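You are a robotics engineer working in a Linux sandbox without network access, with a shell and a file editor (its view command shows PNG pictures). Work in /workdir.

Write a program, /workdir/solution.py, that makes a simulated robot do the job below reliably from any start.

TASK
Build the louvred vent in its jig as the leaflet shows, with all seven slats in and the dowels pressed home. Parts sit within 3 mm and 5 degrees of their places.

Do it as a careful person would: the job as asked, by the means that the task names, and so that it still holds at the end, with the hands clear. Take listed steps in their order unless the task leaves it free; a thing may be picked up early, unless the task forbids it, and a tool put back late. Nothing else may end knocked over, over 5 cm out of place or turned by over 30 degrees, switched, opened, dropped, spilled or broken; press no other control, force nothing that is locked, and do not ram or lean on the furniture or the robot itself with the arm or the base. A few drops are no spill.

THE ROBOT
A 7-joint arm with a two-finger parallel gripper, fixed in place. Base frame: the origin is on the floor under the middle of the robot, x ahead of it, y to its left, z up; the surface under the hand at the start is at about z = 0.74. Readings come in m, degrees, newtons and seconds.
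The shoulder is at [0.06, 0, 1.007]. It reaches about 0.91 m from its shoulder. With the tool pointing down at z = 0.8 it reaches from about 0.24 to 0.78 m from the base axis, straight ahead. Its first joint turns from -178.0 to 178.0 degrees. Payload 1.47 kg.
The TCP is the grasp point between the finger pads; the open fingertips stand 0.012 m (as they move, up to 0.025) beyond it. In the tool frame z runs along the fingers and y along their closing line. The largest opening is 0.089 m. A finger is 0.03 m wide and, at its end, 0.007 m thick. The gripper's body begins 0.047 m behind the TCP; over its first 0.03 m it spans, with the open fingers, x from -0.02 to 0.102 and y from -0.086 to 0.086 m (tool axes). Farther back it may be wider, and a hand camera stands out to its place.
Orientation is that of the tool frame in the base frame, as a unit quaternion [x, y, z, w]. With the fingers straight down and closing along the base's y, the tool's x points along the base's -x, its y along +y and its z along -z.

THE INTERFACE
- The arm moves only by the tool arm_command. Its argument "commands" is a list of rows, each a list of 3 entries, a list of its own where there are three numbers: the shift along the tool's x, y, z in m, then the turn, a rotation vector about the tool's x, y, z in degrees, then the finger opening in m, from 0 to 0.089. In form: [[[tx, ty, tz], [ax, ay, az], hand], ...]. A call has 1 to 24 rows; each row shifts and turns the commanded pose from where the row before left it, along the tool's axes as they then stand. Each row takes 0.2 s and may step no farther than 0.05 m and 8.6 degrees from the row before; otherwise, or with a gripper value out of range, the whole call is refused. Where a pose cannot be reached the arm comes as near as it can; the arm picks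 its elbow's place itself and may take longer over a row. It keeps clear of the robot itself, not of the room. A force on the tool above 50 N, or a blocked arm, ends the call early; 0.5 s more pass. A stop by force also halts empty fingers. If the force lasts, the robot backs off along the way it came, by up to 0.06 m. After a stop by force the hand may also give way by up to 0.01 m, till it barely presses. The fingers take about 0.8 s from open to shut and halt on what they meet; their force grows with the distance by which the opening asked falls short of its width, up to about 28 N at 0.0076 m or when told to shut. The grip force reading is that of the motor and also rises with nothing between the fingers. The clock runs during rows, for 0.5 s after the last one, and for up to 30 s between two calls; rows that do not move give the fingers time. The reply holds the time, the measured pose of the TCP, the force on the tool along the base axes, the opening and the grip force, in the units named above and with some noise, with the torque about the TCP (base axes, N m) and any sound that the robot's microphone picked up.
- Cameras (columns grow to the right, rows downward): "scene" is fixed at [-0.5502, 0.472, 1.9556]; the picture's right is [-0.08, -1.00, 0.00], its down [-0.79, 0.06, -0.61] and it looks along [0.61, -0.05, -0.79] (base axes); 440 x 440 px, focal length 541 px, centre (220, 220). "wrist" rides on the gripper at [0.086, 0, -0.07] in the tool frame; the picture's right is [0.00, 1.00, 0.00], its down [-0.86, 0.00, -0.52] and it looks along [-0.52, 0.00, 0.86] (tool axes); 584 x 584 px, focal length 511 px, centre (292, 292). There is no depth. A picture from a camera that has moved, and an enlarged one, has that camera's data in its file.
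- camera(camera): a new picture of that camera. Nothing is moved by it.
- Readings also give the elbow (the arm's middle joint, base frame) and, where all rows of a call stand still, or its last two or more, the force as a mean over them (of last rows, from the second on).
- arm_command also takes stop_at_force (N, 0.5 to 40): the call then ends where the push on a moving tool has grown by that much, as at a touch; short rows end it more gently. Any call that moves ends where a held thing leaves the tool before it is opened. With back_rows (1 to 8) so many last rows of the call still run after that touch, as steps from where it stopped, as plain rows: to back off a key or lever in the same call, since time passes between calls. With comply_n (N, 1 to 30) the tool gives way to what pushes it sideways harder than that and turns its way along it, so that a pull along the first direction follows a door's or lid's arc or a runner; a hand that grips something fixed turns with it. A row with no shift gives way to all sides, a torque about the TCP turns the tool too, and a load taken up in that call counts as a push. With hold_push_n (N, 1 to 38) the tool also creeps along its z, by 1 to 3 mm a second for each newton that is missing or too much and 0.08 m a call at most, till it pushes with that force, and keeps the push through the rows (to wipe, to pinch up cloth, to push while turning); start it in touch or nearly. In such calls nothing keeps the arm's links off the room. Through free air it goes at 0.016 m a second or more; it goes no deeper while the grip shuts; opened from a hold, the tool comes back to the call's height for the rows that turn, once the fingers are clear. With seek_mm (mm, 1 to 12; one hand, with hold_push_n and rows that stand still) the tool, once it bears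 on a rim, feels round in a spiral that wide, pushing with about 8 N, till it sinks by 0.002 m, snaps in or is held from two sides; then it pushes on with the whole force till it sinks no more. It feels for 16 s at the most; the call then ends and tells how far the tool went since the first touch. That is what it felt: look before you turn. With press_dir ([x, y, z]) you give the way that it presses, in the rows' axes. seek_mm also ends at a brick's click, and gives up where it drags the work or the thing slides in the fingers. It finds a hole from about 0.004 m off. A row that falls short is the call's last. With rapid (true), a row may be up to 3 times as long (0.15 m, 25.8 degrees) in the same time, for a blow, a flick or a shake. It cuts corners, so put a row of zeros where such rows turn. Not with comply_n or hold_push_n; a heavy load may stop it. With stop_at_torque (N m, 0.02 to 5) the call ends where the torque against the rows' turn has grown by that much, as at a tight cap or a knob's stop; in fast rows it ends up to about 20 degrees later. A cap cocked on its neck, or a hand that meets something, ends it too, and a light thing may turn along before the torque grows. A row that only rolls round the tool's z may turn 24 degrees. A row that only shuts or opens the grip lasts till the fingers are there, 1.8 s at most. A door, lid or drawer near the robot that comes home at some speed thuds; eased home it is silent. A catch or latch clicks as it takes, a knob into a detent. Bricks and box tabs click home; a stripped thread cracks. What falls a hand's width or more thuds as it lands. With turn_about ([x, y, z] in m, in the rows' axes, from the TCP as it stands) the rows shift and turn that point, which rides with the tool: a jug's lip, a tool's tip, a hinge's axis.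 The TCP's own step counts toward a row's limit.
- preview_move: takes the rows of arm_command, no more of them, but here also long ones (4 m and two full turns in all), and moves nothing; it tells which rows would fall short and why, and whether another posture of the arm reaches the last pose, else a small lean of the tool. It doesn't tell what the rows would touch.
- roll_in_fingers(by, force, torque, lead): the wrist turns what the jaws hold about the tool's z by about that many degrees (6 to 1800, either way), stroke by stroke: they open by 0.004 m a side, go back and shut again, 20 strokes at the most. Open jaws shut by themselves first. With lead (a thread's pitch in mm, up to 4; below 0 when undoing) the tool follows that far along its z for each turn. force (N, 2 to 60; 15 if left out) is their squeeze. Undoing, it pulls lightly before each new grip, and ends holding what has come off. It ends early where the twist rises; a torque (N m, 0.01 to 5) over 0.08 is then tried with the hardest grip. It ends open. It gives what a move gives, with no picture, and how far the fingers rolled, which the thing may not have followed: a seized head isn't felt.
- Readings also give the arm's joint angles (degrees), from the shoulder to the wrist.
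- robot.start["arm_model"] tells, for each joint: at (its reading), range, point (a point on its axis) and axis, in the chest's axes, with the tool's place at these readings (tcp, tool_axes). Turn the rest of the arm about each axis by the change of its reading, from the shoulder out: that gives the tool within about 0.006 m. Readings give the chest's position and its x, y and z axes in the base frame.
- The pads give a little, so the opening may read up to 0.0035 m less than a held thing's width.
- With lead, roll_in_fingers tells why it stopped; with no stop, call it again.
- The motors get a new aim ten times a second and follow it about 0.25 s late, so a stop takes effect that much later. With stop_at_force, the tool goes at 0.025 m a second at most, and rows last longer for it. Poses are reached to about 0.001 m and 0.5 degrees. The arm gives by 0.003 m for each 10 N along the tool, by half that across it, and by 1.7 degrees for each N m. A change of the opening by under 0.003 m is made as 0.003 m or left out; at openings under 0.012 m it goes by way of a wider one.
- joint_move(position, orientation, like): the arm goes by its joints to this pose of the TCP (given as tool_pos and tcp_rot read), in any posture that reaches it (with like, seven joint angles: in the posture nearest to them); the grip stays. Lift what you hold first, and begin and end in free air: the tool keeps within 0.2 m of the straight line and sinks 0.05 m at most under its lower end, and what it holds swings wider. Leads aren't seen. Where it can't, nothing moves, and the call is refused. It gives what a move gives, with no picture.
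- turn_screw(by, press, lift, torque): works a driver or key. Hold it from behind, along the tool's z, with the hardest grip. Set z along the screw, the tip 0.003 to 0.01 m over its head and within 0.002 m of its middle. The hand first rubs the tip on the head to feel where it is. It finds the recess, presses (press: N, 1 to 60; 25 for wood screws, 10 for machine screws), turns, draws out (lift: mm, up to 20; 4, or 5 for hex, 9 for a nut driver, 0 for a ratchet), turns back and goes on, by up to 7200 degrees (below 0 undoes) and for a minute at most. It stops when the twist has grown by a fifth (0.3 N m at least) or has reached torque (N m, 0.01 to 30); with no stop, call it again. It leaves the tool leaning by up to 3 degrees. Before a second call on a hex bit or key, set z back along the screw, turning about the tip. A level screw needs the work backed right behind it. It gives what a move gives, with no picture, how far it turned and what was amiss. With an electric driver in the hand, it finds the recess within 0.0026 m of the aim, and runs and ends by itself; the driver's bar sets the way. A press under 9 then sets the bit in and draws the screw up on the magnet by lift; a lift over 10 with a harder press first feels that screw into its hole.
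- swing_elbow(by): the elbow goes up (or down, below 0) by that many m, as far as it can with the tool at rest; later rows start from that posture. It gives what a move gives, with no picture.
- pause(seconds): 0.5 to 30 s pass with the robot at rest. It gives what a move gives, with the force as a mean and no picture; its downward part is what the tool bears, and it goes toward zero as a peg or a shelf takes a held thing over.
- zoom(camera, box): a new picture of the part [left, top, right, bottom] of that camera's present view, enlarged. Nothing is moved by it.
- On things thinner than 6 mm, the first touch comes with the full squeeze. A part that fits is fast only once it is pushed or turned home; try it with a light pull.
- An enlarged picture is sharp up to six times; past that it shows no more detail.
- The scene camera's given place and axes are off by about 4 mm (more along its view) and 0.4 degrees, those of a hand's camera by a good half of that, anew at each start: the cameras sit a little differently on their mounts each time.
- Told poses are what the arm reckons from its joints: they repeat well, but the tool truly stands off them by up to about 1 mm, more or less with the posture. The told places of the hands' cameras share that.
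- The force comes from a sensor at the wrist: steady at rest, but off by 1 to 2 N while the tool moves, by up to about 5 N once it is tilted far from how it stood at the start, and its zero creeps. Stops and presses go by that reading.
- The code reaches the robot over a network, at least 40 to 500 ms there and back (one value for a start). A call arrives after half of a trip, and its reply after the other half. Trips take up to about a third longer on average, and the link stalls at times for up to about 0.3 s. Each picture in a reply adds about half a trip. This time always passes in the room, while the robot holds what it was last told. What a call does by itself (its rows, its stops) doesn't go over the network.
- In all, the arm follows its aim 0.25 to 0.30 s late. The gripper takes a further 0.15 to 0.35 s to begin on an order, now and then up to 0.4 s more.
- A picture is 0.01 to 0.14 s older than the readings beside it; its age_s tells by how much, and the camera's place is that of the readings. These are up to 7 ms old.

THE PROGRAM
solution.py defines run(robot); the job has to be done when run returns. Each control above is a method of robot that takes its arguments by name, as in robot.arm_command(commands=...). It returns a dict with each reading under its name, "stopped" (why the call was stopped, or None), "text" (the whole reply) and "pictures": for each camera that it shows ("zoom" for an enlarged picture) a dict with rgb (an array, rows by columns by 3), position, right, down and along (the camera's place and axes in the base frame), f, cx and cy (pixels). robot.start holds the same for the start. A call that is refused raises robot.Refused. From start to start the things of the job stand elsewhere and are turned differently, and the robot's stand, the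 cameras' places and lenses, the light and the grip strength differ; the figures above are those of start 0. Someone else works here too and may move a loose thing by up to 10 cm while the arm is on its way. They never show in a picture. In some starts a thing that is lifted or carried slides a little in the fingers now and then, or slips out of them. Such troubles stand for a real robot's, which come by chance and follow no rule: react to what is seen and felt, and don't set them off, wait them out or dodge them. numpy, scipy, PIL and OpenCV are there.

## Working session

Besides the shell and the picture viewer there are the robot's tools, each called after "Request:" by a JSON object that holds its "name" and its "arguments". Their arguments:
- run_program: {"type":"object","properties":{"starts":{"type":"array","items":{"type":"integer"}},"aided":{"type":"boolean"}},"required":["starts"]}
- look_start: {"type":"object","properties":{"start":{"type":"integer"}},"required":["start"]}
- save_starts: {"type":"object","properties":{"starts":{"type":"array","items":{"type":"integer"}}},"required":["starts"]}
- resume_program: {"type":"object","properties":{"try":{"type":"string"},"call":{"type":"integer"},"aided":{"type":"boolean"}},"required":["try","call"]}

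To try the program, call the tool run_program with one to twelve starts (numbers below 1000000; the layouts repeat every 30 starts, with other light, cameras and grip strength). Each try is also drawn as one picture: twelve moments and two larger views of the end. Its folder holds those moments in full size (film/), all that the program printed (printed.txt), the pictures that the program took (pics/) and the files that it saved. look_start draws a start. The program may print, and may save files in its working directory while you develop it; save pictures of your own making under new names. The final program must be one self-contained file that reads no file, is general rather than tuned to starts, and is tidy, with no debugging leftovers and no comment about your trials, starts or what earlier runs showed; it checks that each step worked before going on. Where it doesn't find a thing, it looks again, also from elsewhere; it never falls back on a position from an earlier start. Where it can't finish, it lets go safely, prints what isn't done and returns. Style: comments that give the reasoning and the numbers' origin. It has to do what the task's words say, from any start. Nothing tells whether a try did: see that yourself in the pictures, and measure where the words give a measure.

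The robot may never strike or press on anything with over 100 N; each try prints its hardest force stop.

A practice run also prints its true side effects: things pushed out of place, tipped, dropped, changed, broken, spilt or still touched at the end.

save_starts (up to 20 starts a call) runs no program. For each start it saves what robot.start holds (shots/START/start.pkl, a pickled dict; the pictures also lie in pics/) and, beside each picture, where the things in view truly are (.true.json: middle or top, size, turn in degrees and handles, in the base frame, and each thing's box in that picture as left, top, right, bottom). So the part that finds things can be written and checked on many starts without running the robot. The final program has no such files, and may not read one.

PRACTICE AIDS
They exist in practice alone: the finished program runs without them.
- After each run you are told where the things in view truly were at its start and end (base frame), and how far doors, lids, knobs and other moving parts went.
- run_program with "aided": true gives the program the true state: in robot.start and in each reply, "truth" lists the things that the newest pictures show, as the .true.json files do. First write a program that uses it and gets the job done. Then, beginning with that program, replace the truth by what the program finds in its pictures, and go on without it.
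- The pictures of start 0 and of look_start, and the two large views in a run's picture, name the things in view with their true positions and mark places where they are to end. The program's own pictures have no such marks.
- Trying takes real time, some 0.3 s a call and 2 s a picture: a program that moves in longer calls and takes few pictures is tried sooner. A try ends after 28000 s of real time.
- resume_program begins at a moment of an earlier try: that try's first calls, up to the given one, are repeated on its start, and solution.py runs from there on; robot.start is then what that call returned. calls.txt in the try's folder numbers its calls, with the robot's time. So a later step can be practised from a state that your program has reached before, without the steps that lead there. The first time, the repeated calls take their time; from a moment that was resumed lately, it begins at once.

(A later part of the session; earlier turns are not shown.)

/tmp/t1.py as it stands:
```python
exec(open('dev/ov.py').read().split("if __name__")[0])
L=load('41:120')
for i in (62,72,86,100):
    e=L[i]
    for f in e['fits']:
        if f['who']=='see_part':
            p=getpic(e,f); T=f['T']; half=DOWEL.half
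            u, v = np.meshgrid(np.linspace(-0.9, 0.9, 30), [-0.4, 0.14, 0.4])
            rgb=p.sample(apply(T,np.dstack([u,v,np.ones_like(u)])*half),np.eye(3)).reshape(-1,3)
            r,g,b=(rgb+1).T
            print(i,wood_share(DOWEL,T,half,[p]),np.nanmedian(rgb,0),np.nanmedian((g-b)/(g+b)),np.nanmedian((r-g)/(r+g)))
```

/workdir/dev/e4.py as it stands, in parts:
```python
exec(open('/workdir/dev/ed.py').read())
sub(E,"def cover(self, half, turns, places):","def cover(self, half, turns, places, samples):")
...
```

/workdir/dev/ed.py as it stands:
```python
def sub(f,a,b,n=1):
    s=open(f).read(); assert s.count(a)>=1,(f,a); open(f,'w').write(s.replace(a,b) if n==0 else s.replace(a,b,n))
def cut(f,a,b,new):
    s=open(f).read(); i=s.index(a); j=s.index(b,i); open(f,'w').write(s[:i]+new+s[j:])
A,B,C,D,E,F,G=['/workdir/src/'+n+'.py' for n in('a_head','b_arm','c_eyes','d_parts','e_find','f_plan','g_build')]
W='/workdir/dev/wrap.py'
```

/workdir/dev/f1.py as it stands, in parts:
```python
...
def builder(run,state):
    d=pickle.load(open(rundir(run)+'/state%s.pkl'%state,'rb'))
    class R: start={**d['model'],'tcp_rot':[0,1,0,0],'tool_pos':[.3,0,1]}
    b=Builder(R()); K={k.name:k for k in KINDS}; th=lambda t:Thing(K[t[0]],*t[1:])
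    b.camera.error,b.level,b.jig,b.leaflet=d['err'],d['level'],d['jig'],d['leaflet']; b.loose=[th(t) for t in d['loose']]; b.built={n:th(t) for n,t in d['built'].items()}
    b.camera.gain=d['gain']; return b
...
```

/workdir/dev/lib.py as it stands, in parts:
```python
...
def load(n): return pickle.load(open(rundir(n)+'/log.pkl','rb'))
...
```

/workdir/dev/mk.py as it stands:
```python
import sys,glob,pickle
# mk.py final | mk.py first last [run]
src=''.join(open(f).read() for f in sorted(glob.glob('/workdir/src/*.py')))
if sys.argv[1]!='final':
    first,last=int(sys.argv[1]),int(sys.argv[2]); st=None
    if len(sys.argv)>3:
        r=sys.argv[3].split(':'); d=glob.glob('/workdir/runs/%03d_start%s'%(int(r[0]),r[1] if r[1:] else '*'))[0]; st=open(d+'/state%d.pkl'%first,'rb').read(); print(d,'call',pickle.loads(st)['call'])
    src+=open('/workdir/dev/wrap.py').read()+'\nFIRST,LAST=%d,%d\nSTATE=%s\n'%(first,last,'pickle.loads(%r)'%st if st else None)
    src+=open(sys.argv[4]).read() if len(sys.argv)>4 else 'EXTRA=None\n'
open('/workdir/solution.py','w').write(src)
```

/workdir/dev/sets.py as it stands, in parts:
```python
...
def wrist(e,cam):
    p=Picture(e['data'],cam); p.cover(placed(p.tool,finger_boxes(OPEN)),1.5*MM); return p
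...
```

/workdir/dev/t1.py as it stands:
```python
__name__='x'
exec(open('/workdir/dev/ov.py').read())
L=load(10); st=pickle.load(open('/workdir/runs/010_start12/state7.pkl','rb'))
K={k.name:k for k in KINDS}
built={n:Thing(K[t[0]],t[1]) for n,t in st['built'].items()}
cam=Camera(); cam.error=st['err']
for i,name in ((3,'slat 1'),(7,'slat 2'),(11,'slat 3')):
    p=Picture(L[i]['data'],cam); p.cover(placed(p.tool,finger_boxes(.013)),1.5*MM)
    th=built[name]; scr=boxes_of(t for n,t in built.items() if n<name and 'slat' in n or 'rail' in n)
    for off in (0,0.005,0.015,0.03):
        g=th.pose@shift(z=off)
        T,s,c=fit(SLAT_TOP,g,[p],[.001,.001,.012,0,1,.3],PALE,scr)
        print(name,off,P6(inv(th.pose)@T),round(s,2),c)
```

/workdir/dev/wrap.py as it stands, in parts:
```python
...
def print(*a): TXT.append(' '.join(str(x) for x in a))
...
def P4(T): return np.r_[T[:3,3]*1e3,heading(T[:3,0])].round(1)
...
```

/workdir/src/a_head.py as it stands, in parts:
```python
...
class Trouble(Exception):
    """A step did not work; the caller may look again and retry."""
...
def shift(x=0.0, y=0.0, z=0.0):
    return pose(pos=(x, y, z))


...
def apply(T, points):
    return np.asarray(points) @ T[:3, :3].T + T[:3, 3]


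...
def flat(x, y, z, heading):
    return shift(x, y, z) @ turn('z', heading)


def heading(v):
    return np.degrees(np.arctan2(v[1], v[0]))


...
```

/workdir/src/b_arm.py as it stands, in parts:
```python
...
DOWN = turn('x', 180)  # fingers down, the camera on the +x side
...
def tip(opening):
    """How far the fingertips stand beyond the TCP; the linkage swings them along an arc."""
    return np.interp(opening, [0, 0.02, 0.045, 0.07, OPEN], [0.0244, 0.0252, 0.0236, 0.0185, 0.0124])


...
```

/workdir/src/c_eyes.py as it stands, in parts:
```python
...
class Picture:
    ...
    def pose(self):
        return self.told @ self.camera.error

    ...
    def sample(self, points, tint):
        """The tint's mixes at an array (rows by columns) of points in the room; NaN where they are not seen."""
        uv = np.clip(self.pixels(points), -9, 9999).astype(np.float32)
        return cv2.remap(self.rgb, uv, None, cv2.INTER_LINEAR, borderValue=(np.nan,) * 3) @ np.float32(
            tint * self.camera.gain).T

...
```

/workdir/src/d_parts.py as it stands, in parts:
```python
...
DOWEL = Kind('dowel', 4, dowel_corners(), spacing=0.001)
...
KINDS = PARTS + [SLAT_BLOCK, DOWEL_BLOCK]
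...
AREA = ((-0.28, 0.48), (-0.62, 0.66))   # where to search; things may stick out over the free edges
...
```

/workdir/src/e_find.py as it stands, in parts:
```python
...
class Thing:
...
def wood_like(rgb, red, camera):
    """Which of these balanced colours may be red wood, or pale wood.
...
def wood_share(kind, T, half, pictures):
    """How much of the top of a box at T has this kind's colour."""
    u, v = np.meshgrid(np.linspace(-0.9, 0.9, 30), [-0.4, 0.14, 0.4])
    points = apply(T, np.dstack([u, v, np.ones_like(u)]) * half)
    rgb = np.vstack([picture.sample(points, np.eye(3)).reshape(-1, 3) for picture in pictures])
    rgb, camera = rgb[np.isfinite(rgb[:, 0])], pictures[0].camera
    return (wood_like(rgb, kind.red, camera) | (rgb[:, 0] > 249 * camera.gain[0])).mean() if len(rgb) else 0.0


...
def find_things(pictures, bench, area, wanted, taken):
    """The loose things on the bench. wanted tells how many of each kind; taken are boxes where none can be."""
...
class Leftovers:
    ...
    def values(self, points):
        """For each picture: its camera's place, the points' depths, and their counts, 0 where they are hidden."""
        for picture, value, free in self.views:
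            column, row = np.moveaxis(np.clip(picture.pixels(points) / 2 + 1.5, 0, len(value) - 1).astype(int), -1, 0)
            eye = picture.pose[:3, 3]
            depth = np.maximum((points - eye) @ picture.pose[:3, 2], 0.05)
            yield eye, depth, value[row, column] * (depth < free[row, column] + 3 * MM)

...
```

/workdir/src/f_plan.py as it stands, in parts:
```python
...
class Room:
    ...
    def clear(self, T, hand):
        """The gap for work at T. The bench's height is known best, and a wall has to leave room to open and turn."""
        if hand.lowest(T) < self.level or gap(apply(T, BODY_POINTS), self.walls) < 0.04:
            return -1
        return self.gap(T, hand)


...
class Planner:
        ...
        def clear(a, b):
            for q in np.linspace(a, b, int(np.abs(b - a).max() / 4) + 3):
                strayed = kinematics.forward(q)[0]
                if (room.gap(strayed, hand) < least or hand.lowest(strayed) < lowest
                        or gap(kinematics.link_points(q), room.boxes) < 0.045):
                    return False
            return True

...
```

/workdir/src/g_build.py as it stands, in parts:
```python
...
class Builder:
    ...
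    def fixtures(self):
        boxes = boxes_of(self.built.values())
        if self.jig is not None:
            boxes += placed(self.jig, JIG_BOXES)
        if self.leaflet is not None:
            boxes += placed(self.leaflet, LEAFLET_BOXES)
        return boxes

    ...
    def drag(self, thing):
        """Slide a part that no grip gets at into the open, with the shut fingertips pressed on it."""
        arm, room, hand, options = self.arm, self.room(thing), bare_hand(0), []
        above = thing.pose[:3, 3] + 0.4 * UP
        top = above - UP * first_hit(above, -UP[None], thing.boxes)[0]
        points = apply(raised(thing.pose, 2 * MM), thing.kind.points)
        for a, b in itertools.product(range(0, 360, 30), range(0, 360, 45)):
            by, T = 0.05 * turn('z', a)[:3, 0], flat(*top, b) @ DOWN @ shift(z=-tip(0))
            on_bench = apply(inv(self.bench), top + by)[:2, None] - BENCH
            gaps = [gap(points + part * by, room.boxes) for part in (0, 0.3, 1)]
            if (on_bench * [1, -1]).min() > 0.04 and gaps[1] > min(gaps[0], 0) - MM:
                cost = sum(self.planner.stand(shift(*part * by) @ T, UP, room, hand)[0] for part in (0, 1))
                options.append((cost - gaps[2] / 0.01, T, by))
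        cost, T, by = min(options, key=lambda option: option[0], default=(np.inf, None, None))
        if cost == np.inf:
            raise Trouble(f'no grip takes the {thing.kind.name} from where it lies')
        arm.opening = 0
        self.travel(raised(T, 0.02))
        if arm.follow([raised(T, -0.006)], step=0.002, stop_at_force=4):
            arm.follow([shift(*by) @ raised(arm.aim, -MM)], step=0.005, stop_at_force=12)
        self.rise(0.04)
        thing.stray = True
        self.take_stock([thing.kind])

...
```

```bash
cd /workdir && cat > /tmp/e1.py <<'E'
exec(open('/workdir/dev/ed.py').read())
sub(E,'''    """How much of the top of a box at T has this kind's colour."""
''','''    """How much of the top of a box at T has this kind's colour. A dowel in the shade passes for red wood."""
''')
sub(E,'''    return (wood_like(rgb, kind.red, camera) | (rgb[:, 0] > 249 * camera.gain[0])).mean() if len(rgb) else 0.0
''','''    alike = wood_like(rgb, kind.red, camera) | wood_like(rgb, kind.red or kind is DOWEL, camera)
    return (alike | (rgb[:, 0] > 249 * camera.gain[0])).mean() if len(rgb) else 0.0
''')
sub(G,'''flat(*top, b) @ DOWN @ shift(z=-tip(0))
            on_bench''','''flat(*top, heading(thing.pose[:3, 0]) + b) @ DOWN @ shift(z=-tip(0))
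            on_bench''')
sub(G,'''        if cost == np.inf:
            raise Trouble(f'no grip takes the {thing.kind.name} from where it lies')
''','''        if cost == np.inf:
            self.tried = []   # all that is left is to try the same grips again
            raise Trouble(f'no grip takes the {thing.kind.name} from where it lies')
''')
E
python /tmp/e1.py; OMP_NUM_THREADS=1 python /tmp/t1.py; cat dev/sets.py | head -30
cat > /tmp/t2.py <<'E'
import sys; A=sys.argv[1:]; sys.argv=sys.argv[:1]
exec(open('/workdir/dev/f1.py').read())
import re,os
new=wood_share
def old(kind, T, half, pictures):
    u, v = np.meshgrid(np.linspace(-0.9, 0.9, 30), [-0.4, 0.14, 0.4])
    points = apply(T, np.dstack([u, v, np.ones_like(u)]) * half)
    rgb = np.vstack([picture.sample(points, np.eye(3)).reshape(-1, 3) for picture in pictures])
    rgb, camera = rgb[np.isfinite(rgb[:, 0])], pictures[0].camera
    return (wood_like(rgb, kind.red, camera) | (rgb[:, 0] > 249 * camera.gain[0])).mean() if len(rgb) else 0.0
_c=candidates; cache={}
def candidates(kind,*a):
    if kind is DOWEL: return _c(kind,*a)
    if kind not in cache: cache[kind]=[(s,t.pose) for s,t in _c(kind,*a)]
    return [(s,Thing(kind,T)) for s,T in cache[kind]]
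dirs=sorted(glob.glob('/workdir/runs/03[56]_*')+glob.glob('/workdir/runs/041_*'))[int(A[0])::2]
for d in dirs:
    run='%d:%s'%(int(d.split('/')[-1][:3]),d.split('start')[-1]); L=load(run)
    for f in sorted(glob.glob(d+'/stateS*.pkl'),key=lambda f:int(re.findall(r'S(\d+)',f)[0]))[:4]:
        n=int(re.findall(r'S(\d+)',f)[0]); b=builder(run,'S%d'%n)
        idx=range(1,9) if not b.loose and not b.built else range(n,n+8)
        pics=[wrist(L[i],b.camera) for i in idx]
        wanted = {kind: kind.count - sum(thing.kind is kind for thing in b.built.values()) for kind in KINDS}
        w=wanted[DOWEL]; wanted[DOWEL]=20; cache.clear(); res=[]
        for wood_share in (old,new):
            res.append([tuple(P4(t.pose)[:2].round()) for t in find_things(pics,b.bench,AREA,wanted,b.fixtures()) if t.kind is DOWEL])
        print(run,n,w,len(res[0]),len(res[1]),set(res[1])-set(res[0]),flush=True)
E
(OMP_NUM_THREADS=1 timeout 560 python /tmp/t2.py 0 > /tmp/o0.txt 2>&1 & OMP_NUM_THREADS=1 timeout 560 python /tmp/t2.py 1 > /tmp/o1.txt 2>&1; wait); cat /tmp/o0.txt /tmp/o1.txt | sed 's/np.float64//g' | awk '{printf "%s | ", $0}'
```

```text
62 1.0 [80.2232 55.9229 33.8532] 0.23592371 0.17249525
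72 1.0 [81.3697 54.9048 30.6552] 0.2661397 0.18450847
86 1.0 [82.5665 56.8136 35.4982] 0.23486245 0.16856869
100 1.0 [81.8713 55.6132 31.8464] 0.25888819 0.18273014
exec(open('/workdir/dev/lib.py').read())
import os
SETS={0:'15:0',3:'15:3',**{k:'16:%d'%k for k in (1,4,5,6,7,8,9,10,11,13,15,19)}}
def truth(i):
    out=[]
    for f in glob.glob(f'/workdir/shots/{i%30}/pics/*.true.json'):
        for t in json.load(open(f))['things']:
            if not any(np.linalg.norm(np.array(t['centre'])-o[1])<.003 for o in out): out.append((t['name'],np.array(t['centre']),t['yaw']))
    return out
def wrist(e,cam):
    p=Picture(e['data'],cam); p.cover(placed(p.tool,finger_boxes(OPEN)),1.5*MM); return p
def getset(k):
    L=load(SETS[k]); cal=[i for i,e in enumerate(L) if any(f['who']=='calibrate' for f in e['fits'])]
    f=[f for f in L[cal[0]]['fits'] if f['who']=='calibrate'][-1]; cam=Camera(); cam.error=f['err']
    stops=apply(f['T'],[[(x,y,0.0135) for y in np.linspace(-0.06,0.06,25)] for x in (-0.159,0.159)])
    cam.gain*=JIG_WOOD/np.nanmedian(np.vstack([wrist(L[i],cam).sample(stops,np.eye(3)).reshape(-1,3) for i in cal]),0)
    return L,cam,f['T'],[e for e in L[1:cal[0]]][-8:],[L[i] for i in cal]
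35:100 12 4 4 4 set() | 35:100 14 4 3 3 set() | 35:62 12 4 4 4 set() | 35:62 52 4 4 4 set() | 35:64 19 4 2 2 set() | 35:64 67 4 4 4 set() | 35:66 12 4 4 4 set() | 35:69 11 4 4 4 set() | 35:69 72 0 0 0 set() | 35:69 86 0 0 0 set() | 35:69 96 0 0 0 set() | 35:73 12 4 6 6 set() | 35:73 24 4 4 4 set() | 35:73 44 4 4 4 set() | 35:73 66 4 4 4 set() | 36:101 12 4 4 4 set() | 36:90 12 4 4 4 set() | 36:90 38 4 4 4 set() | 36:90 72 4 4 4 set() | 36:92 12 4 4 4 set() | 36:92 82 0 0 0 set() | 36:94 12 4 4 4 set() | 36:94 26 4 4 4 set() | 36:94 68 4 4 4 set() | 36:96 12 4 4 4 set() | 36:96 46 4 4 4 set() | 36:96 70 4 4 4 set() | 36:96 109 0 0 0 set() | 36:98 12 4 4 4 set() | 41:102 12 4 4 4 set() | 41:104 12 4 4 4 set() | 41:104 24 4 5 5 set() | 41:104 46 4 4 4 set() | 41:106 12 4 5 5 set() | 41:106 24 4 5 5 set() | 41:108 12 4 4 4 set() | 41:108 14 4 4 4 set() | 41:121 12 4 4 4 set() | 41:121 72 0 0 0 set() | 41:121 86 0 0 0 set() | 41:124 12 4 4 4 set() | 35:109 12 4 4 4 set() | 35:63 12 4 4 4 set() | 35:63 74 0 1 1 set() | 35:65 12 4 4 4 set() | 35:68 12 4 4 4 set() | 35:71 12 4 4 4 set() | 35:74 12 4 4 4 set() | 35:74 28 4 5 5 set() | 35:74 92 0 0 0 set() | 36:75 11 4 4 4 set() | 36:75 72 0 0 0 set() | 36:91 12 4 4 4 set() | 36:91 24 4 4 4 set() | 36:91 85 2 2 2 set() | 36:91 96 2 2 2 set() | 36:93 12 4 4 4 set() | 36:93 19 4 4 4 set() | 36:93 30 4 4 4 set() | 36:93 41 4 5 5 set() | 36:95 12 4 4 4 set() | 36:95 36 4 4 4 set() | 36:97 12 4 4 4 set() | 36:97 14 4 4 4 set() | 36:97 37 4 5 5 set() | 36:99 12 4 4 4 set() | 36:99 19 4 4 4 set() | 41:103 12 4 4 4 set() | 41:105 11 4 4 4 set() | 41:105 47 4 4 4 set() | 41:105 84 0 0 0 set() | 41:107 12 4 4 4 set() | 41:120 12 4 5 5 set() | 41:120 64 2 2 2 set() | 41:120 74 2 2 2 set() | 41:120 88 1 0 1 {((357.0), (191.0))} | 41:123 12 4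 4 4 set() | 41:123 74 0 0 0 set() | 41:91 12 4 4 4 set() | 41:91 42 4 4 4 set() | 41:91 59 4 4 4 set() | 41:91 105 0 0 0 set() | 
```

```bash
cd /workdir && python dev/mk.py 0 17
```

```text
(no output)
```

Request:
{"name": "run_program", "arguments": {"starts": [120,122,125,126,127,128,129,130,131,132,133,134]}}

```text
start 120: the program ran to its end; ended at 1750 s after 858 calls; force stops 1, the hardest at 64 N; side effects: none; picture: runs/042_start120/film.png
truly, at the start (base frame, m): jamb middle [0.227, 0.441, 0.763], turned -137.0 degrees; end rail middle [0.417, 0.106, 0.763], turned 55.0 degrees; cover strip middle [0.097, 0.594, 0.747], turned -137.0 degrees; jamb middle [0.265, 0.621, 0.763], turned 56.0 degrees; end rail middle [0.543, -0.032, 0.763], turned 167.0 degrees; cover strip middle [0.113, 0.751, 0.747], turned 45.0 degrees; slat middle [0.626, 0.286, 0.773], turned -45.0 degrees; slat middle [0.605, 0.263, 0.773], turned -45.0 degrees; slat middle [0.58, 0.244, 0.773], turned -45.0 degrees; slat middle [0.56, 0.221, 0.773], turned -45.0 degrees; slat middle [0.539, 0.197, 0.773], turned -45.0 degrees; slat middle [0.515, 0.178, 0.773], turned -45.0 degrees; slat middle [0.494, 0.155, 0.773], turned -45.0 degrees; dowel middle [0.696, 0.191, 0.745], turned -138.0 degrees; dowel middle [0.744, 0.023, 0.745], turned 51.0 degrees; slat block middle [0.56, 0.221, 0.752], turned -45.0 degrees
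truly, at the end (base frame, m): jamb middle [0.327, 0.327, 0.783], turned -110.0 degrees; end rail middle [0.359, 0.175, 0.788], turned 69.0 degrees; cover strip middle [0.097, 0.594, 0.747], turned -137.0 degrees; jamb middle [0.482, 0.268, 0.791], turned -111.0 degrees; end rail middle [0.451, 0.42, 0.793], turned -111.0 degrees; cover strip middle [0.113, 0.751, 0.747], turned 45.0 degrees; slat middle [0.625, 0.285, 0.773], turned -45.0 degrees; slat middle [0.601, 0.265, 0.773], turned -45.0 degrees; slat middle [0.415, 0.326, 0.789], turned 160.0 degrees; slat middle [0.404, 0.297, 0.79], turned 160.0 degrees; slat middle [0.393, 0.268, 0.791], turned 159.0 degrees; slat middle [0.383, 0.239, 0.791], turned 159.0 degrees; slat middle [0.372, 0.21, 0.792], turned 159.0 degrees; dowel middle [0.515, 0.334, 0.745], turned -101.0 degrees; slat block middle [0.559, 0.22, 0.752], turned -45.0 degrees; dowel block middle [0.643, 0.099, 0.75], turned -45.0 degrees
Trouble: the near rail does not go in.; Trouble: the slat 1 does not go in.; Trouble: the part slipped out of the fingers.; Trouble: a move was stopped: stopped in row 11: the force on the tool ; Trouble: a pose was not reached.; Trouble: the slat 6 does not go in.; Trouble: the slat 6 does not go in.; Trouble: the slat 6 does not go in.; Trouble: the slat 6 does not go in.; Trouble: the slat 6 does not go in.; Trouble: the slat 6 does not go in.; Trouble: the part slipped out of the fingers.; Not done slat 6; END call 858 t 1750.2 real 1954

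start 122: the program ran to its end; ended at 1361 s after 718 calls; force stops 0; side effects: none; picture: runs/042_start122/film.png
truly, at the start (base frame, m): jamb middle [0.411, 0.221, 0.763], turned 172.0 degrees; end rail middle [0.283, -0.209, 0.763], turned -172.0 degrees; cover strip middle [0.41, 0.365, 0.747], turned 9.0 degrees; jamb middle [0.486, 0.516, 0.763], turned -175.0 degrees; end rail middle [0.339, -0.163, 0.763], turned 7.0 degrees; cover strip middle [0.44, 0.447, 0.747], turned 2.0 degrees; slat middle [0.585, -0.178, 0.773], turned -87.0 degrees; slat middle [0.554, -0.181, 0.773], turned -87.0 degrees; slat middle [0.523, -0.179, 0.773], turned -87.0 degrees; slat middle [0.492, -0.182, 0.773], turned -87.0 degrees; slat middle [0.461, -0.185, 0.773], turned -87.0 degrees; slat middle [0.43, -0.183, 0.773], turned -87.0 degrees; slat middle [0.399, -0.186, 0.773], turned -87.0 degrees; dowel middle [0.71, -0.211, 0.745], turned -133.0 degrees; dowel middle [0.373, -0.344, 0.745], turned -161.0 degrees; slat block middle [0.492, -0.182, 0.752], turned -87.0 degrees
truly, at the end (base frame, m): jamb middle [0.45, 0.142, 0.775], turned 180.0 degrees; end rail middle [0.319, 0.059, 0.775], turned 180.0 degrees; cover strip middle [0.45, 0.146, 0.805], turned 0.0 degrees; jamb middle [0.45, -0.022, 0.775], turned -180.0 degrees; end rail middle [0.581, 0.059, 0.775], turned 0.0 degrees; cover strip middle [0.45, -0.026, 0.805], turned 0.0 degrees; slat middle [0.543, 0.059, 0.777], turned 90.0 degrees; slat middle [0.512, 0.06, 0.777], turned 90.0 degrees; slat middle [0.481, 0.059, 0.777], turned 90.0 degrees; slat middle [0.45, 0.059, 0.777], turned 90.0 degrees; slat middle [0.419, 0.06, 0.777], turned 90.0 degrees; slat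 middle [0.388, 0.06, 0.777], turned 90.0 degrees; slat middle [0.357, 0.059, 0.777], turned 90.0 degrees; dowel middle [0.345, -0.026, 0.797], turned -169.0 degrees; dowel middle [0.555, -0.026, 0.797], turned -65.0 degrees; dowel middle [0.555, 0.146, 0.797], turned 178.0 degrees
Trouble: the part slipped out of the fingers.; Trouble: the part slipped out of the fingers.; Trouble: the part slipped out of the fingers.; END call 718 t 1361.0 real 1875

start 125: the program ran to its end; ended at 1187 s after 616 calls; force stops 0; side effects: none; picture: runs/042_start125/film.png
truly, at the start (base frame, m): jamb middle [0.112, 0.541, 0.763], turned -131.0 degrees; end rail middle [0.38, 0.104, 0.763], turned -142.0 degrees; cover strip middle [0.03, 0.631, 0.747], turned 45.0 degrees; jamb middle [0.069, 0.59, 0.763], turned -137.0 degrees; end rail middle [0.421, 0.166, 0.763], turned 52.0 degrees; cover strip middle [-0.012, 0.705, 0.747], turned 55.0 degrees; slat middle [0.607, 0.358, 0.773], turned -65.0 degrees; slat middle [0.579, 0.343, 0.773], turned -65.0 degrees; slat middle [0.55, 0.333, 0.773], turned -65.0 degrees; slat middle [0.523, 0.318, 0.773], turned -65.0 degrees; slat middle [0.496, 0.303, 0.773], turned -65.0 degrees; slat middle [0.466, 0.293, 0.773], turned -65.0 degrees; slat middle [0.439, 0.278, 0.773], turned -65.0 degrees; dowel middle [0.529, 0.036, 0.745], turned 99.0 degrees; dowel middle [0.62, 0.122, 0.745], turned -63.0 degrees; dowel middle [0.352, 0.25, 0.745], turned -19.0 degrees
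truly, at the end (base frame, m): jamb middle [0.218, 0.49, 0.775], turned -135.0 degrees; end rail middle [0.183, 0.338, 0.775], turned -135.0 degrees; cover strip middle [0.216, 0.492, 0.805], turned 45.0 degrees; jamb middle [0.334, 0.373, 0.775], turned -135.0 degrees; end rail middle [0.369, 0.524, 0.775], turned 45.0 degrees; cover strip middle [0.336, 0.371, 0.805], turned 45.0 degrees; slat middle [0.342, 0.497, 0.777], turned 135.0 degrees; slat middle [0.32, 0.475, 0.777], turned 135.0 degrees; slat middle [0.298, 0.453, 0.777], turned 135.0 degrees; slat middle [0.276, 0.431, 0.777], turned 135.0 degrees; slat middle [0.254, 0.41, 0.777], turned 135.0 degrees; slat middle [0.232, 0.387, 0.777], turned 135.0 degrees; slat middle [0.21, 0.365, 0.777], turned 135.0 degrees; dowel middle [0.262, 0.297, 0.797], turned 52.0 degrees; dowel middle [0.411, 0.445, 0.797], turned 49.0 degrees; dowel middle [0.29, 0.567, 0.797], turned 52.0 degrees
Trouble: the fingers met something beside the left jamb.; END call 616 t 1187.1 real 1625

start 126: the program ran to its end; ended at 1125 s after 557 calls; force stops 0; side effects: none; picture: runs/042_start126/film.png
truly, at the start (base frame, m): jamb middle [0.18, 0.504, 0.763], turned 43.0 degrees; end rail middle [0.322, 0.127, 0.763], turned 43.0 degrees; cover strip middle [0.081, 0.626, 0.747], turned 46.0 degrees; jamb middle [0.173, 0.616, 0.763], turned -144.0 degrees; end rail middle [0.594, -0.031, 0.763], turned 129.0 degrees; cover strip middle [0.006, 0.665, 0.747], turned -133.0 degrees; slat middle [0.601, 0.332, 0.773], turned -52.0 degrees; slat middle [0.578, 0.311, 0.773], turned -52.0 degrees; slat middle [0.551, 0.295, 0.773], turned -52.0 degrees; slat middle [0.528, 0.274, 0.773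], turned -52.0 degrees; slat middle [0.504, 0.253, 0.773], turned -52.0 degrees; slat middle [0.478, 0.237, 0.773], turned -52.0 degrees; slat middle [0.454, 0.217, 0.773], turned -52.0 degrees; dowel middle [0.522, 0.129, 0.745], turned -5.0 degrees; dowel middle [0.718, 0.211, 0.745], turned -132.0 degrees; dowel middle [0.364, 0.219, 0.745], turned 100.0 degrees
truly, at the end (base frame, m): jamb middle [0.253, 0.454, 0.775], turned -135.0 degrees; end rail middle [0.219, 0.303, 0.775], turned 45.0 degrees; cover strip middle [0.251, 0.457, 0.805], turned 45.0 degrees; jamb middle [0.369, 0.338, 0.775], turned -135.0 degrees; end rail middle [0.404, 0.488, 0.775], turned -135.0 degrees; cover strip middle [0.372, 0.336, 0.805], turned -135.0 degrees; slat middle [0.377, 0.462, 0.777], turned 135.0 degrees; slat middle [0.355, 0.44, 0.777], turned 135.0 degrees; slat middle [0.333, 0.418, 0.777], turned 135.0 degrees; slat middle [0.311, 0.396, 0.777], turned 135.0 degrees; slat middle [0.29, 0.374, 0.777], turned 135.0 degrees; slat middle [0.267, 0.352, 0.777], turned 135.0 degrees; slat middle [0.245, 0.33, 0.777], turned 135.0 degrees; dowel middle [0.325, 0.531, 0.797], turned 53.0 degrees; dowel middle [0.297, 0.262, 0.797], turned -122.0 degrees; dowel middle [0.176, 0.383, 0.797], turned 47.0 degrees
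END call 557 t 1124.8 real 1605

start 127: the program ran to its end; ended at 1254 s after 568 calls; force stops 0; side effects: none; picture: runs/042_start127/film.png
truly, at the start (base frame, m): jamb middle [0.424, 0.172, 0.763], turned 179.0 degrees; end rail middle [0.3, -0.299, 0.763], turned -178.0 degrees; cover strip middle [0.402, 0.378, 0.747], turned 169.0 degrees; jamb middle [0.46, 0.271, 0.763], turned -4.0 degrees; end rail middle [0.365, -0.239, 0.763], turned 1.0 degrees; cover strip middle [0.549, 0.487, 0.747], turned -173.0 degrees; slat middle [0.598, -0.271, 0.773], turned -106.0 degrees; slat middle [0.567, -0.264, 0.773], turned -106.0 degrees; slat middle [0.539, -0.252, 0.773], turned -106.0 degrees; slat middle [0.508, -0.245, 0.773], turned -106.0 degrees; slat middle [0.478, -0.238, 0.773], turned -106.0 degrees; slat middle [0.45, -0.226, 0.773], turned -106.0 degrees; slat middle [0.419, -0.219, 0.773], turned -106.0 degrees; dowel middle [0.345, -0.413, 0.745], turned 148.0 degrees; dowel middle [0.673, -0.184, 0.745], turned -158.0 degrees; dowel middle [0.652, -0.429, 0.745], turned 54.0 degrees
truly, at the end (base frame, m): jamb middle [0.45, 0.092, 0.775], turned 180.0 degrees; end rail middle [0.319, 0.01, 0.775], turned 180.0 degrees; cover strip middle [0.451, 0.096, 0.805], turned 180.0 degrees; jamb middle [0.45, -0.072, 0.775], turned 180.0 degrees; end rail middle [0.581, 0.009, 0.775], turned 0.0 degrees; cover strip middle [0.451, -0.075, 0.805], turned 0.0 degrees; slat middle [0.543, 0.009, 0.777], turned 90.0 degrees; slat middle [0.512, 0.01, 0.777], turned 90.0 degrees; slat middle [0.481, 0.009, 0.777], turned 90.0 degrees; slat middle [0.45, 0.009, 0.777], turned 90.0 degrees; slat middle [0.419, 0.01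, 0.777], turned 90.0 degrees; slat middle [0.388, 0.01, 0.777], turned 90.0 degrees; slat middle [0.357, 0.01, 0.777], turned 90.0 degrees; dowel middle [0.346, 0.096, 0.797], turned 7.0 degrees; dowel middle [0.556, 0.096, 0.797], turned 173.0 degrees; dowel middle [0.346, -0.076, 0.797], turned 152.0 degrees
END call 568 t 1253.2 real 1775

start 128: the program ran to its end; ended at 1224 s after 650 calls; force stops 0; side effects: none; picture: runs/042_start128/film.png
truly, at the start (base frame, m): jamb middle [0.228, 0.526, 0.763], turned -133.0 degrees; end rail middle [0.616, 0.026, 0.763], turned 42.0 degrees; cover strip middle [0.133, 0.586, 0.747], turned 47.0 degrees; jamb middle [0.195, 0.563, 0.763], turned -135.0 degrees; end rail middle [0.491, 0.204, 0.763], turned 32.0 degrees; cover strip middle [0.105, 0.737, 0.747], turned -131.0 degrees; slat middle [0.718, 0.343, 0.773], turned -46.0 degrees; slat middle [0.697, 0.32, 0.773], turned -46.0 degrees; slat middle [0.672, 0.302, 0.773], turned -46.0 degrees; slat middle [0.651, 0.279, 0.773], turned -46.0 degrees; slat middle [0.63, 0.256, 0.773], turned -46.0 degrees; slat middle [0.605, 0.237, 0.773], turned -46.0 degrees; slat middle [0.584, 0.215, 0.773], turned -46.0 degrees; dowel middle [0.382, 0.168, 0.745], turned 6.0 degrees; dowel middle [0.475, 0.105, 0.745], turned 167.0 degrees; dowel middle [0.574, 0.379, 0.745], turned -3.0 degrees
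truly, at the end (base frame, m): jamb middle [0.324, 0.454, 0.775], turned -135.0 degrees; end rail middle [0.474, 0.488, 0.775], turned 45.0 degrees; cover strip middle [0.321, 0.457, 0.805], turned 45.0 degrees; jamb middle [0.44, 0.338, 0.775], turned -135.0 degrees; end rail middle [0.289, 0.303, 0.775], turned 45.0 degrees; cover strip middle [0.443, 0.335, 0.805], turned -135.0 degrees; slat middle [0.448, 0.461, 0.777], turned 135.0 degrees; slat middle [0.426, 0.439, 0.777], turned -45.0 degrees; slat middle [0.403, 0.418, 0.777], turned -45.0 degrees; slat middle [0.382, 0.396, 0.777], turned 135.0 degrees; slat middle [0.36, 0.374, 0.777], turned 135.0 degrees; slat middle [0.338, 0.352, 0.777], turned 135.0 degrees; slat middle [0.316, 0.33, 0.777], turned 135.0 degrees; dowel middle [0.247, 0.382, 0.797], turned 52.0 degrees; dowel middle [0.395, 0.531, 0.797], turned -126.0 degrees; dowel middle [0.368, 0.261, 0.797], turned -131.0 degrees
Trouble: the part slipped out of the fingers.; Trouble: the slat is not where it was.; END call 650 t 1223.6 real 1751

start 129: the program ran to its end; ended at 1146 s after 610 calls; force stops 0; side effects: none; picture: runs/042_start129/film.png
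truly, at the start (base frame, m): jamb middle [0.182, 0.61, 0.763], turned -137.0 degrees; end rail middle [0.559, 0.09, 0.763], turned 132.0 degrees; cover strip middle [0.041, 0.738, 0.747], turned 48.0 degrees; jamb middle [0.079, 0.678, 0.763], turned -141.0 degrees; end rail middle [0.33, 0.271, 0.763], turned 24.0 degrees; cover strip middle [-0.021, 0.77, 0.747], turned 43.0 degrees; slat middle [0.54, 0.424, 0.773], turned -54.0 degrees; slat middle [0.517, 0.404, 0.773], turned -54.0 degrees; slat middle [0.489, 0.389, 0.773], turned -54.0 degrees; slat middle [0.466, 0.369, 0.773], turned -54.0 degrees; slat middle [0.442, 0.349, 0.773], turned -54.0 degrees; slat middle [0.415, 0.334, 0.773], turned -54.0 degrees; slat middle [0.391, 0.314, 0.773], turned -54.0 degrees; dowel middle [0.235, 0.275, 0.745], turned -98.0 degrees; dowel middle [0.674, 0.445, 0.745], turned 135.0 degrees; dowel middle [0.585, 0.569, 0.745], turned -126.0 degrees
truly, at the end (base frame, m): jamb middle [0.217, 0.56, 0.775], turned -135.0 degrees; end rail middle [0.368, 0.594, 0.775], turned -135.0 degrees; cover strip middle [0.215, 0.563, 0.805], turned 45.0 degrees; jamb middle [0.334, 0.444, 0.775], turned -135.0 degrees; end rail middle [0.183, 0.409, 0.775], turned 45.0 degrees; cover strip middle [0.336, 0.441, 0.805], turned 45.0 degrees; slat middle [0.342, 0.567, 0.777], turned 135.0 degrees; slat middle [0.32, 0.545, 0.777], turned 135.0 degrees; slat middle [0.298, 0.523, 0.777], turned 135.0 degrees; slat middle [0.276, 0.501, 0.777], turned 135.0 degrees; slat middle [0.254, 0.48, 0.777], turned 135.0 degrees; slat middle [0.232, 0.457, 0.777], turned 135.0 degrees; slat middle [0.21, 0.436, 0.777], turned 135.0 degrees; dowel middle [0.141, 0.488, 0.797], turned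 -130.0 degrees; dowel middle [0.262, 0.367, 0.797], turned 20.0 degrees; dowel middle [0.41, 0.515, 0.797], turned -143.0 degrees
END call 610 t 1145.7 real 1644

start 130: the program ran to its end; ended at 1240 s after 643 calls; force stops 0; side effects: none; picture: runs/042_start130/film.png
truly, at the start (base frame, m): jamb middle [0.509, 0.264, 0.763], turned 3.0 degrees; end rail middle [0.296, -0.223, 0.763], turned -4.0 degrees; cover strip middle [0.451, 0.388, 0.747], turned 3.0 degrees; jamb middle [0.486, 0.324, 0.763], turned -178.0 degrees; end rail middle [0.349, -0.335, 0.763], turned -7.0 degrees; cover strip middle [0.418, 0.538, 0.747], turned -38.0 degrees; slat middle [0.571, -0.189, 0.773], turned -103.0 degrees; slat middle [0.54, -0.185, 0.773], turned -103.0 degrees; slat middle [0.51, -0.174, 0.773], turned -103.0 degrees; slat middle [0.48, -0.169, 0.773], turned -103.0 degrees; slat middle [0.449, -0.164, 0.773], turned -103.0 degrees; slat middle [0.42, -0.154, 0.773], turned -103.0 degrees; slat middle [0.389, -0.149, 0.773], turned -103.0 degrees; dowel middle [0.63, -0.154, 0.745], turned 26.0 degrees; dowel middle [0.268, -0.049, 0.745], turned 156.0 degrees; slat block middle [0.48, -0.169, 0.752], turned -103.0 degrees
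truly, at the end (base frame, m): jamb middle [0.451, 0.142, 0.775], turned 180.0 degrees; end rail middle [0.319, 0.06, 0.775], turned 0.0 degrees; cover strip middle [0.451, 0.146, 0.805], turned 0.0 degrees; jamb middle [0.45, -0.022, 0.775], turned -180.0 degrees; end rail middle [0.581, 0.06, 0.775], turned 0.0 degrees; cover strip middle [0.451, -0.026, 0.805], turned -180.0 degrees; slat middle [0.543, 0.059, 0.777], turned 90.0 degrees; slat middle [0.512, 0.059, 0.777], turned 90.0 degrees; slat middle [0.481, 0.06, 0.777], turned 90.0 degrees; slat middle [0.45, 0.059, 0.777], turned 90.0 degrees; slat middle [0.419, 0.059, 0.777], turned 90.0 degrees; slat middle [0.388, 0.06, 0.777], turned 90.0 degrees; slat middle [0.357, 0.059, 0.777], turned 90.0 degrees; dowel middle [0.346, -0.026, 0.797], turned -2.0 degrees; dowel middle [0.346, 0.146, 0.797], turned -176.0 degrees; dowel middle [0.556, 0.146, 0.797], turned -180.0 degrees
Trouble: the far rail does not go in.; END call 643 t 1240.3 real 1709

start 131: the program ran to its end; ended at 1277 s after 609 calls; force stops 0; side effects: none; picture: runs/042_start131/film.png
truly, at the start (base frame, m): jamb middle [0.481, 0.433, 0.763], turned 12.0 degrees; end rail middle [0.314, 0.176, 0.763], turned 173.0 degrees; cover strip middle [0.536, 0.619, 0.747], turned -1.0 degrees; jamb middle [0.491, 0.519, 0.763], turned -176.0 degrees; end rail middle [0.386, -0.098, 0.763], turned 178.0 degrees; cover strip middle [0.472, 0.689, 0.747], turned 179.0 degrees; slat middle [0.644, 0.021, 0.773], turned -101.0 degrees; slat middle [0.613, 0.025, 0.773], turned -101.0 degrees; slat middle [0.583, 0.035, 0.773], turned -101.0 degrees; slat middle [0.552, 0.039, 0.773], turned -101.0 degrees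; slat middle [0.522, 0.043, 0.773], turned -101.0 degrees; slat middle [0.492, 0.053, 0.773], turned -101.0 degrees; slat middle [0.461, 0.057, 0.773], turned -101.0 degrees; dowel middle [0.656, -0.092, 0.745], turned 20.0 degrees; dowel middle [0.661, -0.171, 0.745], turned 13.0 degrees; dowel middle [0.739, -0.011, 0.745], turned -24.0 degrees
truly, at the end (base frame, m): jamb middle [0.5, 0.342, 0.775], turned 180.0 degrees; end rail middle [0.369, 0.259, 0.775], turned -180.0 degrees; cover strip middle [0.5, 0.346, 0.805], turned 0.0 degrees; jamb middle [0.501, 0.177, 0.775], turned -180.0 degrees; end rail middle [0.631, 0.259, 0.775], turned -180.0 degrees; cover strip middle [0.501, 0.174, 0.805], turned -180.0 degrees; slat middle [0.593, 0.259, 0.777], turned 90.0 degrees; slat middle [0.562, 0.259, 0.777], turned 90.0 degrees; slat middle [0.531, 0.259, 0.777], turned 90.0 degrees; slat middle [0.5, 0.259, 0.777], turned 90.0 degrees; slat middle [0.469, 0.26, 0.777], turned 90.0 degrees; slat middle [0.438, 0.26, 0.777], turned 90.0 degrees; slat middle [0.407, 0.26, 0.777], turned 90.0 degrees; dowel middle [0.395, 0.346, 0.797], turned -172.0 degrees; dowel middle [0.605, 0.346, 0.797], turned 8.0 degrees; dowel middle [0.396, 0.174, 0.797], turned -176.0 degrees
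END call 609 t 1276.9 real 1820

start 132: the program ran to its end; ended at 1102 s after 589 calls; force stops 0; side effects: none; picture: runs/042_start132/film.png
truly, at the start (base frame, m): jamb middle [0.407, 0.156, 0.763], turned 177.0 degrees; end rail middle [0.305, -0.228, 0.763], turned 8.0 degrees; cover strip middle [0.564, 0.335, 0.747], turned 179.0 degrees; jamb middle [0.453, 0.256, 0.763], turned -178.0 degrees; end rail middle [0.354, -0.194, 0.763], turned -1.0 degrees; cover strip middle [0.576, 0.44, 0.747], turned -4.0 degrees; slat middle [0.603, -0.215, 0.773], turned -87.0 degrees; slat middle [0.573, -0.218, 0.773], turned -87.0 degrees; slat middle [0.541, -0.216, 0.773], turned -87.0 degrees; slat middle [0.51, -0.22, 0.773], turned -87.0 degrees; slat middle [0.48, -0.223, 0.773], turned -87.0 degrees; slat middle [0.448, -0.221, 0.773], turned -87.0 degrees; slat middle [0.418, -0.224, 0.773], turned -87.0 degrees; dowel middle [0.363, -0.416, 0.745], turned -141.0 degrees; dowel middle [0.26, -0.259, 0.745], turned 166.0 degrees; dowel middle [0.581, -0.421, 0.745], turned 13.0 degrees
truly, at the end (base frame, m): jamb middle [0.45, 0.092, 0.775], turned -180.0 degrees; end rail middle [0.319, 0.01, 0.775], turned 0.0 degrees; cover strip middle [0.45, 0.096, 0.805], turned 180.0 degrees; jamb middle [0.45, -0.072, 0.775], turned -180.0 degrees; end rail middle [0.581, 0.01, 0.775], turned 0.0 degrees; cover strip middle [0.45, -0.076, 0.805], turned -180.0 degrees; slat middle [0.543, 0.01, 0.777], turned 90.0 degrees; slat middle [0.512, 0.009, 0.777], turned 90.0 degrees; slat middle [0.481, 0.009, 0.777], turned 90.0 degrees; slat middle [0.45, 0.01, 0.777], turned 90.0 degrees; slat middle [0.419, 0.01, 0.777],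 turned 90.0 degrees; slat middle [0.388, 0.01, 0.777], turned 90.0 degrees; slat middle [0.357, 0.009, 0.777], turned 90.0 degrees; dowel middle [0.555, -0.076, 0.797], turned 7.0 degrees; dowel middle [0.345, 0.096, 0.797], turned 173.0 degrees; dowel middle [0.345, -0.076, 0.797], turned 9.0 degrees
Trouble: the left jamb is not where it was.; END call 589 t 1101.4 real 1633

start 133: the program ran to its end; ended at 1123 s after 599 calls; force stops 0; side effects: none; picture: runs/042_start133/film.png
truly, at the start (base frame, m): jamb middle [0.209, 0.52, 0.763], turned -138.0 degrees; end rail middle [0.409, 0.129, 0.763], turned 54.0 degrees; cover strip middle [0.117, 0.661, 0.747], turned 46.0 degrees; jamb middle [0.15, 0.613, 0.763], turned -132.0 degrees; end rail middle [0.381, 0.254, 0.763], turned 136.0 degrees; cover strip middle [0.145, 0.812, 0.747], turned 38.0 degrees; slat middle [0.628, 0.367, 0.773], turned -43.0 degrees; slat middle [0.608, 0.343, 0.773], turned -43.0 degrees; slat middle [0.584, 0.323, 0.773], turned -43.0 degrees; slat middle [0.565, 0.299, 0.773], turned -43.0 degrees; slat middle [0.545, 0.275, 0.773], turned -43.0 degrees; slat middle [0.521, 0.255, 0.773], turned -43.0 degrees; slat middle [0.502, 0.23, 0.773], turned -43.0 degrees; dowel middle [0.596, 0.468, 0.745], turned -101.0 degrees; dowel middle [0.722, 0.258, 0.745], turned 143.0 degrees; dowel middle [0.548, 0.079, 0.745], turned -128.0 degrees
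truly, at the end (base frame, m): jamb middle [0.288, 0.49, 0.775], turned -135.0 degrees; end rail middle [0.254, 0.339, 0.775], turned 45.0 degrees; cover strip middle [0.286, 0.492, 0.805], turned 45.0 degrees; jamb middle [0.405, 0.374, 0.775], turned -135.0 degrees; end rail middle [0.439, 0.524, 0.775], turned -135.0 degrees; cover strip middle [0.408, 0.371, 0.805], turned 45.0 degrees; slat middle [0.413, 0.497, 0.777], turned 135.0 degrees; slat middle [0.39, 0.476, 0.777], turned 135.0 degrees; slat middle [0.369, 0.453, 0.777], turned 135.0 degrees; slat middle [0.347, 0.431, 0.777], turned 135.0 degrees; slat middle [0.324, 0.41, 0.777], turned 135.0 degrees; slat middle [0.303, 0.387, 0.777], turned 135.0 degrees; slat middle [0.281, 0.365, 0.777], turned 135.0 degrees; dowel middle [0.482, 0.445, 0.797], turned -141.0 degrees; dowel middle [0.36, 0.567, 0.797], turned -144.0 degrees; dowel middle [0.212, 0.418, 0.797], turned 38.0 degrees
Trouble: the fingers did not close on the cover strip.; END call 599 t 1123.0 real 1638

start 134: the program ran to its end; ended at 1166 s after 558 calls; force stops 0; side effects: none; picture: runs/042_start134/film.png
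truly, at the start (base frame, m): jamb middle [0.193, 0.584, 0.763], turned -154.0 degrees; end rail middle [0.28, 0.256, 0.763], turned 131.0 degrees; cover strip middle [0.048, 0.664, 0.747], turned -132.0 degrees; jamb middle [0.171, 0.702, 0.763], turned -135.0 degrees; end rail middle [0.459, 0.504, 0.763], turned 48.0 degrees; cover strip middle [-0.011, 0.761, 0.747], turned -135.0 degrees; slat middle [0.563, 0.346, 0.773], turned -46.0 degrees; slat middle [0.542, 0.323, 0.773], turned -46.0 degrees; slat middle [0.517, 0.304, 0.773], turned -46.0 degrees; slat middle [0.497, 0.281, 0.773], turned -46.0 degrees; slat middle [0.476, 0.258, 0.773], turned -46.0 degrees; slat middle [0.451, 0.239, 0.773], turned -46.0 degrees; slat middle [0.43, 0.216, 0.773], turned -46.0 degrees; dowel middle [0.447, 0.393, 0.745], turned 146.0 degrees; dowel middle [0.388, 0.176, 0.745], turned -147.0 degrees; dowel middle [0.686, 0.321, 0.745], turned 159.0 degrees
truly, at the end (base frame, m): jamb middle [0.217, 0.49, 0.775], turned -135.0 degrees; end rail middle [0.183, 0.339, 0.775], turned -135.0 degrees; cover strip middle [0.215, 0.492, 0.805], turned -135.0 degrees; jamb middle [0.334, 0.373, 0.775], turned -135.0 degrees; end rail middle [0.368, 0.524, 0.775], turned 45.0 degrees; cover strip middle [0.337, 0.371, 0.805], turned 45.0 degrees; slat middle [0.342, 0.497, 0.777], turned 135.0 degrees; slat middle [0.319, 0.475, 0.777], turned 135.0 degrees; slat middle [0.298, 0.453, 0.777], turned 135.0 degrees; slat middle [0.275, 0.432, 0.777], turned 135.0 degrees; slat middle [0.254, 0.409, 0.777], turned 135.0 degrees; slat middle [0.232, 0.388, 0.777], turned 135.0 degrees; slat middle [0.21, 0.365, 0.777], turned 135.0 degrees; dowel middle [0.411, 0.445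, 0.797], turned -139.0 degrees; dowel middle [0.289, 0.566, 0.797], turned -137.0 degrees; dowel middle [0.263, 0.297, 0.797], turned 37.0 degrees
END call 558 t 1165.1 real 1694
```

```bash
cd /workdir && grep -n "STEP\|Trouble\|TEXT\|FALLEN" runs/042_start120/log.txt | cut -c1-330
```

```text
22:STEP 0 left jamb call 33 t 62.4 real 84
43:STEP 1 right jamb call 50 t 106.7 real 130
65:STEP 2 near rail call 69 t 150.7 real 190
103:Trouble: the near rail does not go in.
135:STEP 2 near rail call 137 t 271.8 real 339
158:STEP 3 far rail call 156 t 319.0 real 393
181:STEP 4 slat 1 call 175 t 363.2 real 453
200:Trouble: the slat 1 does not go in.
205:    TEXT 199 [2.7, 28.3, 2.3, 104.7, 29.1, 76.5, -144.2] ]] | stopped in row 6: the held thing left the tool; the commanded pose is now the measured one
218:STEP 4 slat 1 call 224 t 452.0 real 565
241:STEP 5 slat 2 call 247 t 507.4 real 621
266:STEP 6 slat 3 call 270 t 553.0 real 678
290:STEP 7 slat 4 call 292 t 598.1 real 733
313:STEP 8 slat 5 call 313 t 641.9 real 789
335:STEP 9 slat 6 call 333 t 684.6 real 859
349:    TEXT 347 [46.3, -0.5, 13.0, 147.9, -102.8, 31.2, -153.5] ]] | stopped in row 9: the held thing left the tool; the commanded pose is now the measured one
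350:Trouble: the part slipped out of the fingers.
370:FALLEN slat [(array([379.3, 396. , 791.6, -24.6]), array([-0.31,  0.76,  0.58]))]
372:STEP 9 slat 6 call 385 t 797.1 real 978
381:    TEXT 397 [32.3, 2.2, 0.6, 133.1, 67.4, 52.0, 140.2] -0.0002, -0.0001, 1.0]] | stops so far: 1, the hardest at 64 N | stopped in row 11: the force on the tool passed its limit at 64 N (the readings are from after the stop); the commanded pose is now the measured one
382:Trouble: a move was stopped: stopped in row 11: the force on the tool passed its limit at 64 N (the readings are from after the stop); the commanded pose is now the measured one.
405:FALLEN slat [(array([389. , 403. , 813.4, -46. ]), array([-0.25,  0.64,  0.72]))]
407:STEP 9 slat 6 call 439 t 922.0 real 1102
424:Trouble: a pose was not reached.
442:STEP 9 slat 6 call 498 t 1047.9 real 1238
470:Trouble: the slat 6 does not go in.
501:STEP 9 slat 6 call 588 t 1205.2 real 1431
518:Trouble: the slat 6 does not go in.
536:STEP 9 slat 6 call 638 t 1301.6 real 1529
554:Trouble: the slat 6 does not go in.
572:STEP 9 slat 6 call 687 t 1398.3 real 1621
592:Trouble: the slat 6 does not go in.
611:STEP 9 slat 6 call 746 t 1517.4 real 1747
629:Trouble: the slat 6 does not go in.
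647:STEP 9 slat 6 call 797 t 1616.8 real 1845
666:Trouble: the slat 6 does not go in.
683:STEP 9 slat 6 call 846 t 1715.1 real 1932
688:    TEXT 853 [16.3, 43.6, 1.2, 76.7, 20.7, 71.8, -125.9] ]] | stops so far: 1, the hardest at 64 N | stopped in row 5: the held thing left the tool; the commanded pose is now the measured one
689:Trouble: the part slipped out of the fingers.
```

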